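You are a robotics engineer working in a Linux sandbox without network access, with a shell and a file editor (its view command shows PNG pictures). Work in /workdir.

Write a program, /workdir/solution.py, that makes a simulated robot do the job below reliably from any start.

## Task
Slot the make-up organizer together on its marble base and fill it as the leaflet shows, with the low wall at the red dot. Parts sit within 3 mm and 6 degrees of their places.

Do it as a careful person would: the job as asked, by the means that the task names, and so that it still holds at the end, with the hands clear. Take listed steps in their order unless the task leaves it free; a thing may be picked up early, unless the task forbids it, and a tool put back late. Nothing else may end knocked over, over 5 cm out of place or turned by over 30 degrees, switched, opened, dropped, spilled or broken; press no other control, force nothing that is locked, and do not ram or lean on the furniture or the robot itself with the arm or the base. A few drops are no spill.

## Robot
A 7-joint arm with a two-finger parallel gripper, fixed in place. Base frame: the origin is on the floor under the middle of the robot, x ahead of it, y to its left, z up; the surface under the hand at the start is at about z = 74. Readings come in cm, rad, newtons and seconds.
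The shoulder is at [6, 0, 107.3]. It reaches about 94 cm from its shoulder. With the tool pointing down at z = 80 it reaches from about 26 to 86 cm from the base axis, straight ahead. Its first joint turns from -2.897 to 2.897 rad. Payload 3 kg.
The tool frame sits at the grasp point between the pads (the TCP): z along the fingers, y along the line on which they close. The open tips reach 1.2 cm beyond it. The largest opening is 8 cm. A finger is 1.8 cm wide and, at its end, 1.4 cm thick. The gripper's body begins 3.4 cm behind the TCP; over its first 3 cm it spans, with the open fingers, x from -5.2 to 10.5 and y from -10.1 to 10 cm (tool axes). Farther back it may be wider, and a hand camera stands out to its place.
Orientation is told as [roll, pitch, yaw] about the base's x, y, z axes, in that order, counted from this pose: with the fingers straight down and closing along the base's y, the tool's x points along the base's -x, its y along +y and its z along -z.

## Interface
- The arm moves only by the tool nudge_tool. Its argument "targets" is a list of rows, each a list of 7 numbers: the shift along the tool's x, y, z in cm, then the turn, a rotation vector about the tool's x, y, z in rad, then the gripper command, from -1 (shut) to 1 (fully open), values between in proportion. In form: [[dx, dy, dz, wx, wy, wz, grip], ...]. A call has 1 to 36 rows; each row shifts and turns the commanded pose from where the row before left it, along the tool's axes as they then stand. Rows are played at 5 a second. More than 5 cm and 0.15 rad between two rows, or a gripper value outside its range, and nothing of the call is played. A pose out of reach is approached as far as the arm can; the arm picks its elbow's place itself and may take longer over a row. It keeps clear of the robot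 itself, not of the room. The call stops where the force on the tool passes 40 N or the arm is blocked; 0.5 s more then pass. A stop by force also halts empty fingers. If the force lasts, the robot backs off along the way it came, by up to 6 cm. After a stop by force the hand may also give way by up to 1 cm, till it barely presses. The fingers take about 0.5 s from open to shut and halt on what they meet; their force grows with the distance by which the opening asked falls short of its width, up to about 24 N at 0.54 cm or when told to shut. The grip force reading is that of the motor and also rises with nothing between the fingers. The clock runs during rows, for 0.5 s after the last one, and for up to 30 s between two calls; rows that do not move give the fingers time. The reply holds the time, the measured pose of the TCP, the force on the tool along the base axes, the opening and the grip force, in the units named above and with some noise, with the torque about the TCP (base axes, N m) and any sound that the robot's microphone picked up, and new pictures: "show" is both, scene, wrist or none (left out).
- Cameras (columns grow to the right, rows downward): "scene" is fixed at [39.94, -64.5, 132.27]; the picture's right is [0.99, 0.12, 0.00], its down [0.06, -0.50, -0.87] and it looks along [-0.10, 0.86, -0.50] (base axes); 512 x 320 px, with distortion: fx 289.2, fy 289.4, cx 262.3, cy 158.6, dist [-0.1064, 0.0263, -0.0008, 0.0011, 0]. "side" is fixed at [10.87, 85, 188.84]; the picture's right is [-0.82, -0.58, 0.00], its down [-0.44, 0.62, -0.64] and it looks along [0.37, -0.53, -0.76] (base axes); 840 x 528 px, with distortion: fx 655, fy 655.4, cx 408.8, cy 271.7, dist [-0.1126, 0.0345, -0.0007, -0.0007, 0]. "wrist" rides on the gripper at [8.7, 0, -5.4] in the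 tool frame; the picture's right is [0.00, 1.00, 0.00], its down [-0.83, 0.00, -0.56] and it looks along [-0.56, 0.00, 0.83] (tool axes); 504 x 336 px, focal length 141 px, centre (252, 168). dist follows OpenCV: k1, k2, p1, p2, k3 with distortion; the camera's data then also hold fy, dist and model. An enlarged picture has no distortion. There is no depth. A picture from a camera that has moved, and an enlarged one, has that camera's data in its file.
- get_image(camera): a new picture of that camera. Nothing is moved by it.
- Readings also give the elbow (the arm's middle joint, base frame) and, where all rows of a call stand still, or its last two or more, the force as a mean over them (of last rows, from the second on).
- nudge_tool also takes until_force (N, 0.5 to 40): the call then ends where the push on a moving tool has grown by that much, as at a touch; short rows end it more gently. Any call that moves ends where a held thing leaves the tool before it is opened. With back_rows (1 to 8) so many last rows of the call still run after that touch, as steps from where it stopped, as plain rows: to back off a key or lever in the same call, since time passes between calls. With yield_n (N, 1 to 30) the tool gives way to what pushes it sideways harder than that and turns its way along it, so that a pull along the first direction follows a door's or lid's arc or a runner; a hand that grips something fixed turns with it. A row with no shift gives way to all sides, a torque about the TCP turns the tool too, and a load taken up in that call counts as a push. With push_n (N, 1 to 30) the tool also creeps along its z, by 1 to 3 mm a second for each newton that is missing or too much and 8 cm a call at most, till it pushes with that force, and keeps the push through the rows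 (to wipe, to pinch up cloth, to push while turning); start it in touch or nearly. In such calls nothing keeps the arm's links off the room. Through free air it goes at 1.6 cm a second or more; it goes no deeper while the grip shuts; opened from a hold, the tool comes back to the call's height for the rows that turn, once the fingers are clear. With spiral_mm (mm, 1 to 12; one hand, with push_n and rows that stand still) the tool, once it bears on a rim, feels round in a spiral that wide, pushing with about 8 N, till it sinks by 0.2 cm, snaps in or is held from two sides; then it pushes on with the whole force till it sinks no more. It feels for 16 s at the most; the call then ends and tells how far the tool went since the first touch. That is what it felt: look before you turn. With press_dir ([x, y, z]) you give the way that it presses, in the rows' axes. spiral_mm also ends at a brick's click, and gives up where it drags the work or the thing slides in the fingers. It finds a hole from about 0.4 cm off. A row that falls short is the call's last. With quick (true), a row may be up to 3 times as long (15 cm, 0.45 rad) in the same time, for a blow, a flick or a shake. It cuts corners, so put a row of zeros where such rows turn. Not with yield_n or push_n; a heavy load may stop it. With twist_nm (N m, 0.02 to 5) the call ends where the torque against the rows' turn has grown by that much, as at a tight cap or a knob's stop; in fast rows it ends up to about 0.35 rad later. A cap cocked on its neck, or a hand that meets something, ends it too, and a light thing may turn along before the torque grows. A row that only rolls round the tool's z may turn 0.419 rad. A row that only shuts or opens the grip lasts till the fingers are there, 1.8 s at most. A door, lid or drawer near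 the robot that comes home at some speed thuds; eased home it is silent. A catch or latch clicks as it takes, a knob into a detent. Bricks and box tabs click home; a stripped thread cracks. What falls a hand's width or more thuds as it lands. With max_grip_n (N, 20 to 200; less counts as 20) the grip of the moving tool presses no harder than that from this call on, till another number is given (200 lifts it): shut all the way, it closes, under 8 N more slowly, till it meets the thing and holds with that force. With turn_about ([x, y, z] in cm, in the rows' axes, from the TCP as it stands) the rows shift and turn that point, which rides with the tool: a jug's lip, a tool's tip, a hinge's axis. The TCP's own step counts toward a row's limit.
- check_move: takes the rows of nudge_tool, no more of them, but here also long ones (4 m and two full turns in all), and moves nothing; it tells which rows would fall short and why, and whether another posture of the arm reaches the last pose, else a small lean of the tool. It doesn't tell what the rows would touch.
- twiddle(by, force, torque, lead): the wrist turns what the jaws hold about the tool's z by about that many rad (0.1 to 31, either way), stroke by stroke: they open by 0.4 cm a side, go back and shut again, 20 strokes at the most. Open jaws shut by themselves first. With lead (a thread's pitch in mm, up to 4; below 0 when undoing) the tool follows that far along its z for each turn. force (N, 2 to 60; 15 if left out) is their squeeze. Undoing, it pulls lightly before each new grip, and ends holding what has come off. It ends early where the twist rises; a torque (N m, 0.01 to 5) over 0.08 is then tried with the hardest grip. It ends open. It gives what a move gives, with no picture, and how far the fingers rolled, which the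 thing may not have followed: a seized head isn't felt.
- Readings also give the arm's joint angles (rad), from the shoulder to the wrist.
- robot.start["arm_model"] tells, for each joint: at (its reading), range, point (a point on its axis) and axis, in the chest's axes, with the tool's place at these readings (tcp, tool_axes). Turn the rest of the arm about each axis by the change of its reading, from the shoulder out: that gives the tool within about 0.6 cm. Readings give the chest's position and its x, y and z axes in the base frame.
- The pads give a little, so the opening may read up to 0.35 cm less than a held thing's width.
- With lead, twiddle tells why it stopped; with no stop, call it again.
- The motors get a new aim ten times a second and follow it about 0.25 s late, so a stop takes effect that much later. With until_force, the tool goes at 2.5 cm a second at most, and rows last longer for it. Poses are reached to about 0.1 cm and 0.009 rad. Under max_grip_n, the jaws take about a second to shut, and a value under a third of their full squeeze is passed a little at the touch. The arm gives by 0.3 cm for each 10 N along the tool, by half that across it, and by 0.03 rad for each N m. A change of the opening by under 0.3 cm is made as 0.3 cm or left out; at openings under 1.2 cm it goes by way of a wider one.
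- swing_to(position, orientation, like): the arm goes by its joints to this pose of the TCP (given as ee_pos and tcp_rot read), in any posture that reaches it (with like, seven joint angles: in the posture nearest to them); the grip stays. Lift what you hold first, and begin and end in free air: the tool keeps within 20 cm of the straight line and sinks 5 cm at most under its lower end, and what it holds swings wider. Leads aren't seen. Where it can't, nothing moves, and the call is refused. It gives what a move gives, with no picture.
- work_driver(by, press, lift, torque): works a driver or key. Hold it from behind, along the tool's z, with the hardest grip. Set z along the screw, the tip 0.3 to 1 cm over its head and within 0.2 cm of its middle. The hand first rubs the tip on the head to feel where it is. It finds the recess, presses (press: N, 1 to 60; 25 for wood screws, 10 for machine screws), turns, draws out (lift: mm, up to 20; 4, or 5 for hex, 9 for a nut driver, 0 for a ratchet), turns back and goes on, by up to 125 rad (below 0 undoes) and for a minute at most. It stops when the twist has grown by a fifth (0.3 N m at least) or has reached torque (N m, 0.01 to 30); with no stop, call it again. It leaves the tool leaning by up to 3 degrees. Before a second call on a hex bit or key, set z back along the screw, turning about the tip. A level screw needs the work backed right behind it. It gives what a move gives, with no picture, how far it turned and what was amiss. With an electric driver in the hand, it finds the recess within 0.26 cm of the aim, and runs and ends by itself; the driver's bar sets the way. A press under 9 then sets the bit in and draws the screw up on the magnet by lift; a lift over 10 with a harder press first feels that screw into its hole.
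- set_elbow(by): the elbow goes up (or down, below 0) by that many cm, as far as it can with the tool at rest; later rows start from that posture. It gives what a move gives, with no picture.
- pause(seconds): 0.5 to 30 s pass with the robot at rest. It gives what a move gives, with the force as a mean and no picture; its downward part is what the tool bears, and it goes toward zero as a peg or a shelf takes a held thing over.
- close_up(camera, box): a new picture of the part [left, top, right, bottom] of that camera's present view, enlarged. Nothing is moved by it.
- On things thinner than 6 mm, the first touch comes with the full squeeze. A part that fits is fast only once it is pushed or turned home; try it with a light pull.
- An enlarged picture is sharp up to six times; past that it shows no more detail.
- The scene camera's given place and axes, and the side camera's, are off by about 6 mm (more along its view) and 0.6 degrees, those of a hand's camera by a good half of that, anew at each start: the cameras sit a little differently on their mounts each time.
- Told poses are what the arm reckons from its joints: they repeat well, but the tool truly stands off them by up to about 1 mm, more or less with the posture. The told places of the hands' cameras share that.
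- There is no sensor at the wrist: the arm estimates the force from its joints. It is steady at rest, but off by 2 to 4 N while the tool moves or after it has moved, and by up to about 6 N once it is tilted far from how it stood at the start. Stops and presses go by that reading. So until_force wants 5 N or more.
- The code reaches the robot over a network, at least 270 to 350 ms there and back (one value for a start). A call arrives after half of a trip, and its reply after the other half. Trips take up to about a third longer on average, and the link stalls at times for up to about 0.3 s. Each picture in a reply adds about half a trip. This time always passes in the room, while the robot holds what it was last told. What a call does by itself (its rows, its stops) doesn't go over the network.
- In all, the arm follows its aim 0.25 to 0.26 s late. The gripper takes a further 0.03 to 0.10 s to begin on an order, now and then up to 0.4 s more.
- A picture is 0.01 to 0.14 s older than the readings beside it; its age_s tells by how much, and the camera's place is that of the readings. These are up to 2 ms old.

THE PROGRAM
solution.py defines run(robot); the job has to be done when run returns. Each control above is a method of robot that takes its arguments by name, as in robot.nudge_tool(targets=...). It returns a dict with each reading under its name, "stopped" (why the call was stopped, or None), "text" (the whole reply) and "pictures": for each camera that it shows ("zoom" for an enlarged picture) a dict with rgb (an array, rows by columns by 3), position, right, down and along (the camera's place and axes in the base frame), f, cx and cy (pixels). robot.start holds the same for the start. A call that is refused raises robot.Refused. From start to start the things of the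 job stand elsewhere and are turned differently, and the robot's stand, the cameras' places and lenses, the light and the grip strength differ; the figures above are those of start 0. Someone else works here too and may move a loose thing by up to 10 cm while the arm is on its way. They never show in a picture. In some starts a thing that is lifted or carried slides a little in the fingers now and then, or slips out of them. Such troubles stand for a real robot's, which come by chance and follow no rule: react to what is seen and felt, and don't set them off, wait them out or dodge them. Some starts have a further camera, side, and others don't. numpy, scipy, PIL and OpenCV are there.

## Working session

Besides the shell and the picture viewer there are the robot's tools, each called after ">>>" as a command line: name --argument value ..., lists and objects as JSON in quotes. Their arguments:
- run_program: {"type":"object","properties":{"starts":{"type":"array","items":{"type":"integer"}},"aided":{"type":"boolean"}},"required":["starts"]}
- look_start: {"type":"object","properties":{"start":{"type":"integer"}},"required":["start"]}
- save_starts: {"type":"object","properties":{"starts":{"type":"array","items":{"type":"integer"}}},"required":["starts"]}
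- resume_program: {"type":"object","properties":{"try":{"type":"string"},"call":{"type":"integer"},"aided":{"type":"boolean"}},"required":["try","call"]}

Start 0 reads:
clock: 0.0
ee_pos: [44.47, -3.68, 110.59]
tcp_rot: [0.002, 0.002, -0.002]
force: [0.0, 0.0, 0.0]
wrist_torque: [0.0, 0.0, 0.0]
opening: 8.0
gripper_force: 0.2
joint angles: [-0.077, -0.524, -0.017, 2.498, -0.009, 1.169, -0.086]
elbow: [-2.7, 0.5, 138.78]
chest position: [-0.01, 0.01, 107.28]
chest axes: [[1.0, 0.0, 0.0], [0.0, 1.0, 0.0], [0.0, 0.0, 1.0]]
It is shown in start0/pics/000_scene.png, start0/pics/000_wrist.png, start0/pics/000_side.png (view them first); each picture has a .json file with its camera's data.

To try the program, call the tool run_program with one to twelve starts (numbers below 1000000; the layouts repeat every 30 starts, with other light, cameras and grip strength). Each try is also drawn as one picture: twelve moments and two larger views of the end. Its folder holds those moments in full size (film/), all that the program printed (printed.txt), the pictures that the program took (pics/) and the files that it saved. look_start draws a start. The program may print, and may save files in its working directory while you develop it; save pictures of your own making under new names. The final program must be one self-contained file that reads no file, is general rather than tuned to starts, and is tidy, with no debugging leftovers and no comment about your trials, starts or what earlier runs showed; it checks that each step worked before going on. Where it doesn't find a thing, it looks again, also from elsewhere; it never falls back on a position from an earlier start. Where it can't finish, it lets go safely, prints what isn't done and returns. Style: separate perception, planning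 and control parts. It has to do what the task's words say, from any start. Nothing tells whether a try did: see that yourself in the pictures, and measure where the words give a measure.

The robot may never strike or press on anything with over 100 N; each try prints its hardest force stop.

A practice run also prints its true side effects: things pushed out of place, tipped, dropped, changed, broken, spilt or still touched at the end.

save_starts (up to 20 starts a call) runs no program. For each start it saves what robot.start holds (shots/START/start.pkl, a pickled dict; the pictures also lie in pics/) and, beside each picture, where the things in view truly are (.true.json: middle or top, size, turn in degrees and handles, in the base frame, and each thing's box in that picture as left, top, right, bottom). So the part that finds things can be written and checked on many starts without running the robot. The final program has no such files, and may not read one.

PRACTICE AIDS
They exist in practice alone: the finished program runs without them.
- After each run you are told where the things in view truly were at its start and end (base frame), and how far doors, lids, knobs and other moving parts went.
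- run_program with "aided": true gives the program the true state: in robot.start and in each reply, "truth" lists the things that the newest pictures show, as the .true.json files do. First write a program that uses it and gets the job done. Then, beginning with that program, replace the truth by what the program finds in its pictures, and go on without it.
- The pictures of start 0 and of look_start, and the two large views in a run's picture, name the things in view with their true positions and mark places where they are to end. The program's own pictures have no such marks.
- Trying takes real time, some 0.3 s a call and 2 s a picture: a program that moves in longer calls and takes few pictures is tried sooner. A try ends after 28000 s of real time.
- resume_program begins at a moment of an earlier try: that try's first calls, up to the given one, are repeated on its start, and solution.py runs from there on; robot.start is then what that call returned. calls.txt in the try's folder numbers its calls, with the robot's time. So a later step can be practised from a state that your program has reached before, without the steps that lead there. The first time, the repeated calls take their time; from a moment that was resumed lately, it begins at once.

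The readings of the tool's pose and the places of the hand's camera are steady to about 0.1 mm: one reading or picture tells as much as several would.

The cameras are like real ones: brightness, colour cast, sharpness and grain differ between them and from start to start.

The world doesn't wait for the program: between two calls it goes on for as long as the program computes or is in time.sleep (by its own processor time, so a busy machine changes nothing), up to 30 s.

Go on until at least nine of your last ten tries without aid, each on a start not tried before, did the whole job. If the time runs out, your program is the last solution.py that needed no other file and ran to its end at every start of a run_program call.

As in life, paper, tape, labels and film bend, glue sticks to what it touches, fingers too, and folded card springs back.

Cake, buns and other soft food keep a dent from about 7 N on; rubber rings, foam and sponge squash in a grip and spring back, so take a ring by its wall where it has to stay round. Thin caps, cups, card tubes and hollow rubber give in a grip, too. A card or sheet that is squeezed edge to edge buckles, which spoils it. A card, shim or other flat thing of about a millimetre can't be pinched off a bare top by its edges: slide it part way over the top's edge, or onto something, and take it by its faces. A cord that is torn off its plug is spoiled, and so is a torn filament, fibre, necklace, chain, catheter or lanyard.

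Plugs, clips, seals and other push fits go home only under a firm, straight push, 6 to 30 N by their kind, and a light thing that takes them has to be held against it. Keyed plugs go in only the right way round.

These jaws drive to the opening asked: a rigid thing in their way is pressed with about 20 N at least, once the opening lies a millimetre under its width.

```bash
cd /workdir; ls -laR . | head -50; for f in start0/pics/*.json; do echo $f; cat $f; echo; done; nproc; free -g; python3 -c "import numpy, scipy, cv2, PIL; print(numpy.__version__, scipy.__version__, cv2.__version__, PIL.__version__)"
```

```text
.:
total 16
drwxr-xr-x  4 agent agent 4096 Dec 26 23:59 .
drwxr-xr-x 22 root  root  4096 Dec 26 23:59 ..
drwxr-xr-x  2 agent agent 4096 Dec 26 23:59 pics
drwxr-xr-x  3 agent agent 4096 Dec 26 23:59 start0

./pics:
total 8
drwxr-xr-x 2 agent agent 4096 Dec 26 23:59 .
drwxr-xr-x 4 agent agent 4096 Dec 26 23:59 ..

./start0:
total 12
drwxr-xr-x 3 agent agent 4096 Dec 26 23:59 .
drwxr-xr-x 4 agent agent 4096 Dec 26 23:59 ..
drwxr-xr-x 2 agent agent 4096 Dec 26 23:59 pics

./start0/pics:
total 1120
drwxr-xr-x 2 agent agent   4096 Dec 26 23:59 .
drwxr-xr-x 3 agent agent   4096 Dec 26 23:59 ..
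-rw-r--r-- 1 agent agent    274 Jan  1  1970 000_scene.json
-rw-r--r-- 1 agent agent 299187 Jan  1  1970 000_scene.png
-rw-r--r-- 1 agent agent    276 Jan  1  1970 000_side.json
-rw-r--r-- 1 agent agent 559457 Jan  1  1970 000_side.png
-rw-r--r-- 1 agent agent    193 Jan  1  1970 000_wrist.json
-rw-r--r-- 1 agent agent 260629 Jan  1  1970 000_wrist.png
start0/pics/000_scene.json
{"position": [39.94, -64.5, 132.27], "right": [0.9929, 0.1186, 0.0], "down": [0.0592, -0.4952, -0.8668], "along": [-0.1028, 0.8607, -0.4987], "f": 289.2, "cx": 262.3, "cy": 158.6, "fy": 289.4, "dist": [-0.1064, 0.0263, -0.0008, 0.0011, 0], "model": "radial", "age_s": 0.111}
start0/pics/000_side.json
{"position": [10.87, 85.0, 188.84], "right": [-0.8152, -0.5791, 0.0], "down": [-0.4429, 0.6235, -0.6442], "along": [0.3731, -0.5252, -0.7648], "f": 655.0, "cx": 408.8, "cy": 271.7, "fy": 655.4, "dist": [-0.1126, 0.0345, -0.0007, -0.0007, 0], "model": "radial", "age_s": 0.085}
start0/pics/000_wrist.json
{"position": [35.84, -3.63, 115.91], "right": [0.0021, 1.0, 0.0027], "down": [0.8283, -0.0033, 0.5602], "along": [0.5602, 0.0011, -0.8283], "f": 141.4, "cx": 252.0, "cy": 168.0, "age_s": 0.029}
2
               total        used        free      shared  buff/cache   available
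Mem:               3           0           3           0           0           3
Swap:              0           0           0
2.3.5 1.16.1 4.12.0 12.3.0
```

View /workdir/start0/pics/000_scene.png

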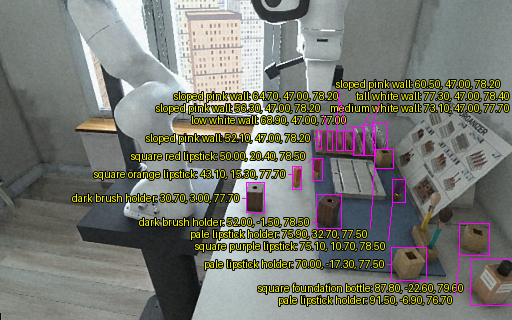

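View /workdir/start0/pics/000_wrist.png

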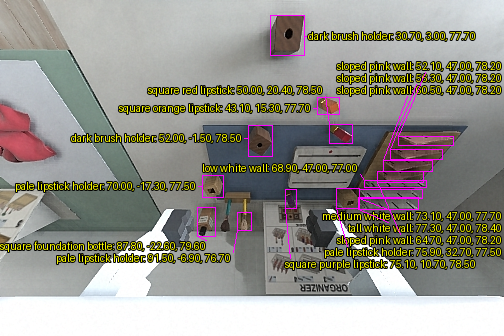

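View /workdir/start0/pics/000_side.png

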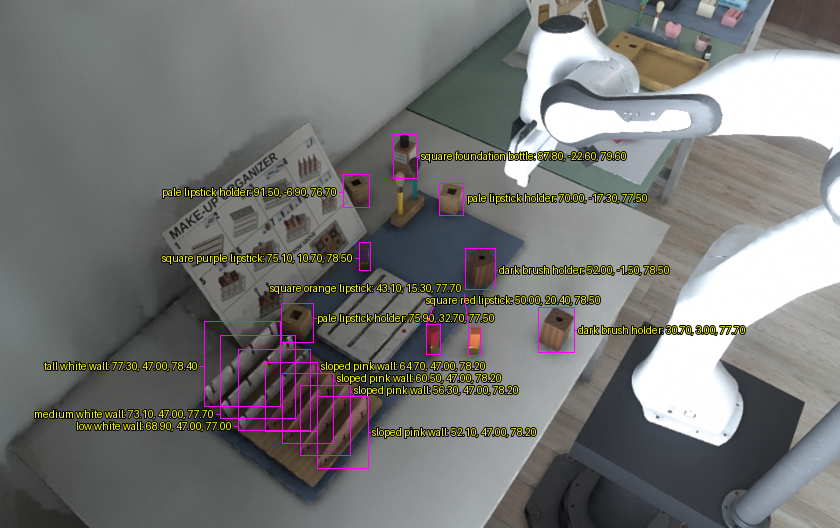

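>>> save_starts --starts '[0,1,2,3,4,5,6,7,8,9,10,11,12,13,14,15,16,17,18,19]'

```text
shots/0: start.pkl, pics/000_scene.true.json, pics/000_wrist.true.json, pics/000_side.true.json
shots/1: start.pkl, pics/000_scene.true.json, pics/000_wrist.true.json, pics/000_side.true.json
shots/2: start.pkl, pics/000_scene.true.json, pics/000_wrist.true.json, pics/000_side.true.json
shots/3: start.pkl, pics/000_scene.true.json, pics/000_wrist.true.json, pics/000_side.true.json
shots/4: start.pkl, pics/000_scene.true.json, pics/000_wrist.true.json, pics/000_side.true.json
shots/5: start.pkl, pics/000_scene.true.json, pics/000_wrist.true.json, pics/000_side.true.json
shots/6: start.pkl, pics/000_scene.true.json, pics/000_wrist.true.json, pics/000_side.true.json
shots/7: start.pkl, pics/000_scene.true.json, pics/000_wrist.true.json, pics/000_side.true.json
shots/8: start.pkl, pics/000_scene.true.json, pics/000_wrist.true.json, pics/000_side.true.json
shots/9: start.pkl, pics/000_scene.true.json, pics/000_wrist.true.json, pics/000_side.true.json
shots/10: start.pkl, pics/000_scene.true.json, pics/000_wrist.true.json, pics/000_side.true.json
shots/11: start.pkl, pics/000_scene.true.json, pics/000_wrist.true.json, pics/000_side.true.json
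shots/12: start.pkl, pics/000_scene.true.json, pics/000_wrist.true.json, pics/000_side.true.json
shots/13: start.pkl, pics/000_scene.true.json, pics/000_wrist.true.json, pics/000_side.true.json
shots/14: start.pkl, pics/000_scene.true.json, pics/000_wrist.true.json, pics/000_side.true.json
shots/15: start.pkl, pics/000_scene.true.json, pics/000_wrist.true.json, pics/000_side.true.json
shots/16: start.pkl, pics/000_scene.true.json, pics/000_wrist.true.json, pics/000_side.true.json
shots/17: start.pkl, pics/000_scene.true.json, pics/000_wrist.true.json, pics/000_side.true.json
shots/18: start.pkl, pics/000_scene.true.json, pics/000_wrist.true.json, pics/000_side.true.json
shots/19: start.pkl, pics/000_scene.true.json, pics/000_wrist.true.json, pics/000_side.true.json
```

```bash
cd /workdir; ls -la shots/0 shots/0/pics; cat shots/0/pics/000_side.true.json; echo; python3 -c "
import pickle
s=pickle.load(open('shots/0/start.pkl','rb'))
for k,v in s.items():
    if k=='pictures':
        for c,p in v.items():
            print(c,{a:(b if a!='rgb' else b.shape) for a,b in p.items()})
    else: print(k,v)
"
```

```text
shots/0:
total 2292
drwxr-xr-x  3 agent agent    4096 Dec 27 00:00 .
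drwxr-xr-x 22 agent agent    4096 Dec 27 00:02 ..
drwxr-xr-x  2 agent agent    4096 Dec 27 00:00 pics
-rw-r--r--  1 agent agent 2333373 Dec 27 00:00 start.pkl

shots/0/pics:
total 1092
drwxr-xr-x 2 agent agent   4096 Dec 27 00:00 .
drwxr-xr-x 3 agent agent   4096 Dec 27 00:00 ..
-rw-r--r-- 1 agent agent    274 Jan  1  1970 000_scene.json
-rw-r--r-- 1 agent agent 283638 Jan  1  1970 000_scene.png
-rw-r--r-- 1 agent agent   2743 Jan  1  1970 000_scene.true.json
-rw-r--r-- 1 agent agent    276 Jan  1  1970 000_side.json
-rw-r--r-- 1 agent agent 550738 Jan  1  1970 000_side.png
-rw-r--r-- 1 agent agent   2743 Jan  1  1970 000_side.true.json
-rw-r--r-- 1 agent agent    193 Jan  1  1970 000_wrist.json
-rw-r--r-- 1 agent agent 242393 Jan  1  1970 000_wrist.png
-rw-r--r-- 1 agent agent   2740 Jan  1  1970 000_wrist.true.json
{"time_s": 0.0, "things": [{"name": "low white wall", "centre": [68.9, 47.0, 77.0], "size": [19.4, 0.5, 3.8], "yaw": -90.0, "tilt": 0, "foot_top_z": [75.1, 78.9], "box": [238, 349, 310, 430]}, {"name": "medium white wall", "centre": [73.1, 47.0, 77.7], "size": [19.4, 0.5, 5.2], "yaw": -90.0, "tilt": 0, "foot_top_z": [75.1, 80.3], "box": [220, 335, 295, 418]}, {"name": "tall white wall", "centre": [77.3, 47.0, 78.4], "size": [19.4, 0.5, 6.6], "yaw": -90.0, "tilt": 0, "foot_top_z": [75.1, 81.7], "box": [204, 321, 280, 406]}, {"name": "sloped pink wall", "centre": [64.7, 47.0, 78.2], "size": [14.0, 0.5, 6.2], "yaw": -90.0, "tilt": 0, "foot_top_z": [75.1, 81.3], "box": [265, 362, 317, 431]}, {"name": "sloped pink wall", "centre": [60.5, 47.0, 78.2], "size": [14.0, 0.5, 6.2], "yaw": -90.0, "tilt": 0, "foot_top_z": [75.1, 81.3], "box": [282, 373, 333, 443]}, {"name": "sloped pink wall", "centre": [56.3, 47.0, 78.2], "size": [14.0, 0.5, 6.2], "yaw": -90.0, "tilt":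 0, "foot_top_z": [75.1, 81.3], "box": [300, 385, 350, 455]}, {"name": "sloped pink wall", "centre": [52.1, 47.0, 78.2], "size": [14.0, 0.5, 6.2], "yaw": -90.0, "tilt": 0, "foot_top_z": [75.1, 81.3], "box": [317, 396, 368, 468]}, {"name": "dark brush holder", "centre": [30.7, 3.0, 77.7], "size": [4.8, 4.8, 7.4], "yaw": 90.0, "tilt": 0, "foot_top_z": [74.0, 81.4], "box": [538, 307, 574, 352]}, {"name": "dark brush holder", "centre": [52.0, -1.5, 78.5], "size": [4.8, 4.8, 7.4], "yaw": -32.0, "tilt": 0, "foot_top_z": [74.8, 82.2], "box": [465, 248, 495, 289]}, {"name": "square foundation bottle", "centre": [87.8, -22.6, 79.6], "size": [4.8, 4.8, 11.2], "yaw": -171.0, "tilt": 0, "foot_top_z": [74.0, 85.2], "box": [393, 134, 417, 178]}, {"name": "pale lipstick holder", "centre": [75.9, 32.7, 77.5], "size": [4.8, 4.8, 5.4], "yaw": 101.0, "tilt": 0, "foot_top_z": [74.8, 80.2], "box": [281, 303, 313, 342]}, {"name": "pale lipstick holder", "centre": [70.0, -17.3, 77.5], "size": [4.8, 4.8, 5.4], "yaw": 106.0, "tilt": 0, "foot_top_z": [74.8, 80.2], "box": [439, 183, 463, 215]}, {"name": "pale lipstick holder", "centre": [91.5, -6.9, 76.7], "size": [4.8, 4.8, 5.4], "yaw": 68.0, "tilt": 0, "foot_top_z": [74.0, 79.4], "box": [343, 174, 369, 207]}, {"name": "square red lipstick", "centre": [50.0, 20.4, 78.5], "size": [2.0, 2.0, 7.4], "yaw": 156.0, "tilt": 0, "foot_top_z": [74.8, 82.2], "box": [426, 324, 440, 354]}, {"name": "square orange lipstick", "centre": [43.1, 15.3, 77.7], "size": [2.0, 2.0, 7.4], "yaw": -59.0, "tilt": 0, "foot_top_z": [74.0, 81.4], "box": [468, 327, 480, 355]}, {"name": "square purple lipstick", "centre": [75.1, 10.7, 78.5], "size": [2.0, 2.0, 7.4], "yaw": -143.0, "tilt": 0, "foot_top_z": [74.8, 82.2], "box": [359, 242, 370, 270]}]}
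stopped None
text clock: 0.0
ee_pos: [44.47, -3.68, 110.59]
tcp_rot: [0.002, 0.002, -0.002]
force: [0.0, 0.0, 0.0]
wrist_torque: [0.0, 0.0, 0.0]
opening: 8.0
gripper_force: 0.2
joint angles: [-0.077, -0.524, -0.017, 2.498, -0.009, 1.169, -0.086]
elbow: [-2.7, 0.5, 138.78]
chest position: [-0.01, 0.01, 107.28]
chest axes: [[1.0, 0.0, 0.0], [0.0, 1.0, 0.0], [0.0, 0.0, 1.0]]
clock 0.0
ee_pos [44.47, -3.68, 110.59]
tcp_rot [0.002, 0.002, -0.002]
force [0.0, 0.0, 0.0]
wrist_torque [0.0, 0.0, 0.0]
opening 8.0
gripper_force 0.2
joint angles [-0.077, -0.524, -0.017, 2.498, -0.009, 1.169, -0.086]
elbow [-2.7, 0.5, 138.78]
chest position [-0.01, 0.01, 107.28]
chest axes [[1.0, 0.0, 0.0], [0.0, 1.0, 0.0], [0.0, 0.0, 1.0]]
scene {'position': array([ 39.94, -64.5 , 132.27]), 'right': array([0.9929, 0.1186, 0.    ]), 'down': array([ 0.0592, -0.4952, -0.8668]), 'along': array([-0.1028,  0.8607, -0.4987]), 'f': 289.2, 'cx': 262.3, 'cy': 158.6, 'fy': 289.4, 'dist': array([-0.1064,  0.0263, -0.0008,  0.0011,  0.    ]), 'model': 'radial', 'age_s': 0.111, 'rgb': (320, 512, 3)}
wrist {'position': array([ 35.84,  -3.63, 115.91]), 'right': array([0.0021, 1.    , 0.0027]), 'down': array([ 0.8283, -0.0033,  0.5602]), 'along': array([ 0.5602,  0.0011, -0.8283]), 'f': 141.4, 'cx': 252.0, 'cy': 168.0, 'age_s': 0.029, 'rgb': (336, 504, 3)}
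side {'position': array([ 10.87,  85.  , 188.84]), 'right': array([-0.8152, -0.5791,  0.    ]), 'down': array([-0.4429,  0.6235, -0.6442]), 'along': array([ 0.3731, -0.5252, -0.7648]), 'f': 655.0, 'cx': 408.8, 'cy': 271.7, 'fy': 655.4, 'dist': array([-0.1126,  0.0345, -0.0007, -0.0007,  0.    ]), 'model': 'radial', 'age_s': 0.085, 'rgb': (528, 840, 3)}
arm_model {'at': [-0.07645, -0.52395, -0.01693, 2.49774, -0.00838, 1.16989, -0.08639], 'range': [[-2.86234, 2.86234], [-1.72788, 1.72788], [-2.86234, 2.86234], [0.10472, 3.03687], [-2.86234, 2.86234], [-0.57596, 3.12414], [-3.64774, 2.07694]], 'point': [[6.0, 0.0, 0.0], [6.0, 0.0, 0.0], [-9.77, 1.21, 27.36], [-2.65, 0.52, 31.49], [35.75, -2.92, 24.02], [35.75, -2.92, 24.02], [44.5, -3.68, 13.3]], 'axis': [[0.0, 0.0, 1.0], [0.0764, 0.9971, 0.0], [-0.4989, 0.0382, 0.8658], [0.091, 0.9958, 0.0085], [0.9164, -0.0804, -0.3922], [0.0878, 0.9961, 0.0008], [-0.002, 0.001, -1.0]], 'slides': [False, False, False, False, False, False, False], 'tcp': [44.48, -3.67, 3.3], 'tool_axes': [[-1.0, 0.0015, 0.002], [0.0015, 1.0, 0.001], [-0.002, 0.001, -1.0]]}
```

>>> save_starts --starts '[20,21,22,23,24,25,26,27,28,29]'

```text
shots/20: start.pkl, pics/000_scene.true.json, pics/000_wrist.true.json, pics/000_side.true.json
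shots/21: start.pkl, pics/000_scene.true.json, pics/000_wrist.true.json, pics/000_side.true.json
shots/22: start.pkl, pics/000_scene.true.json, pics/000_wrist.true.json, pics/000_side.true.json
shots/23: start.pkl, pics/000_scene.true.json, pics/000_wrist.true.json, pics/000_side.true.json
shots/24: start.pkl, pics/000_scene.true.json, pics/000_wrist.true.json, pics/000_side.true.json
shots/25: start.pkl, pics/000_scene.true.json, pics/000_wrist.true.json, pics/000_side.true.json
shots/26: start.pkl, pics/000_scene.true.json, pics/000_wrist.true.json, pics/000_side.true.json
shots/27: start.pkl, pics/000_scene.true.json, pics/000_wrist.true.json, pics/000_side.true.json
shots/28: start.pkl, pics/000_scene.true.json, pics/000_wrist.true.json, pics/000_side.true.json
shots/29: start.pkl, pics/000_scene.true.json, pics/000_wrist.true.json, pics/000_side.true.json
```

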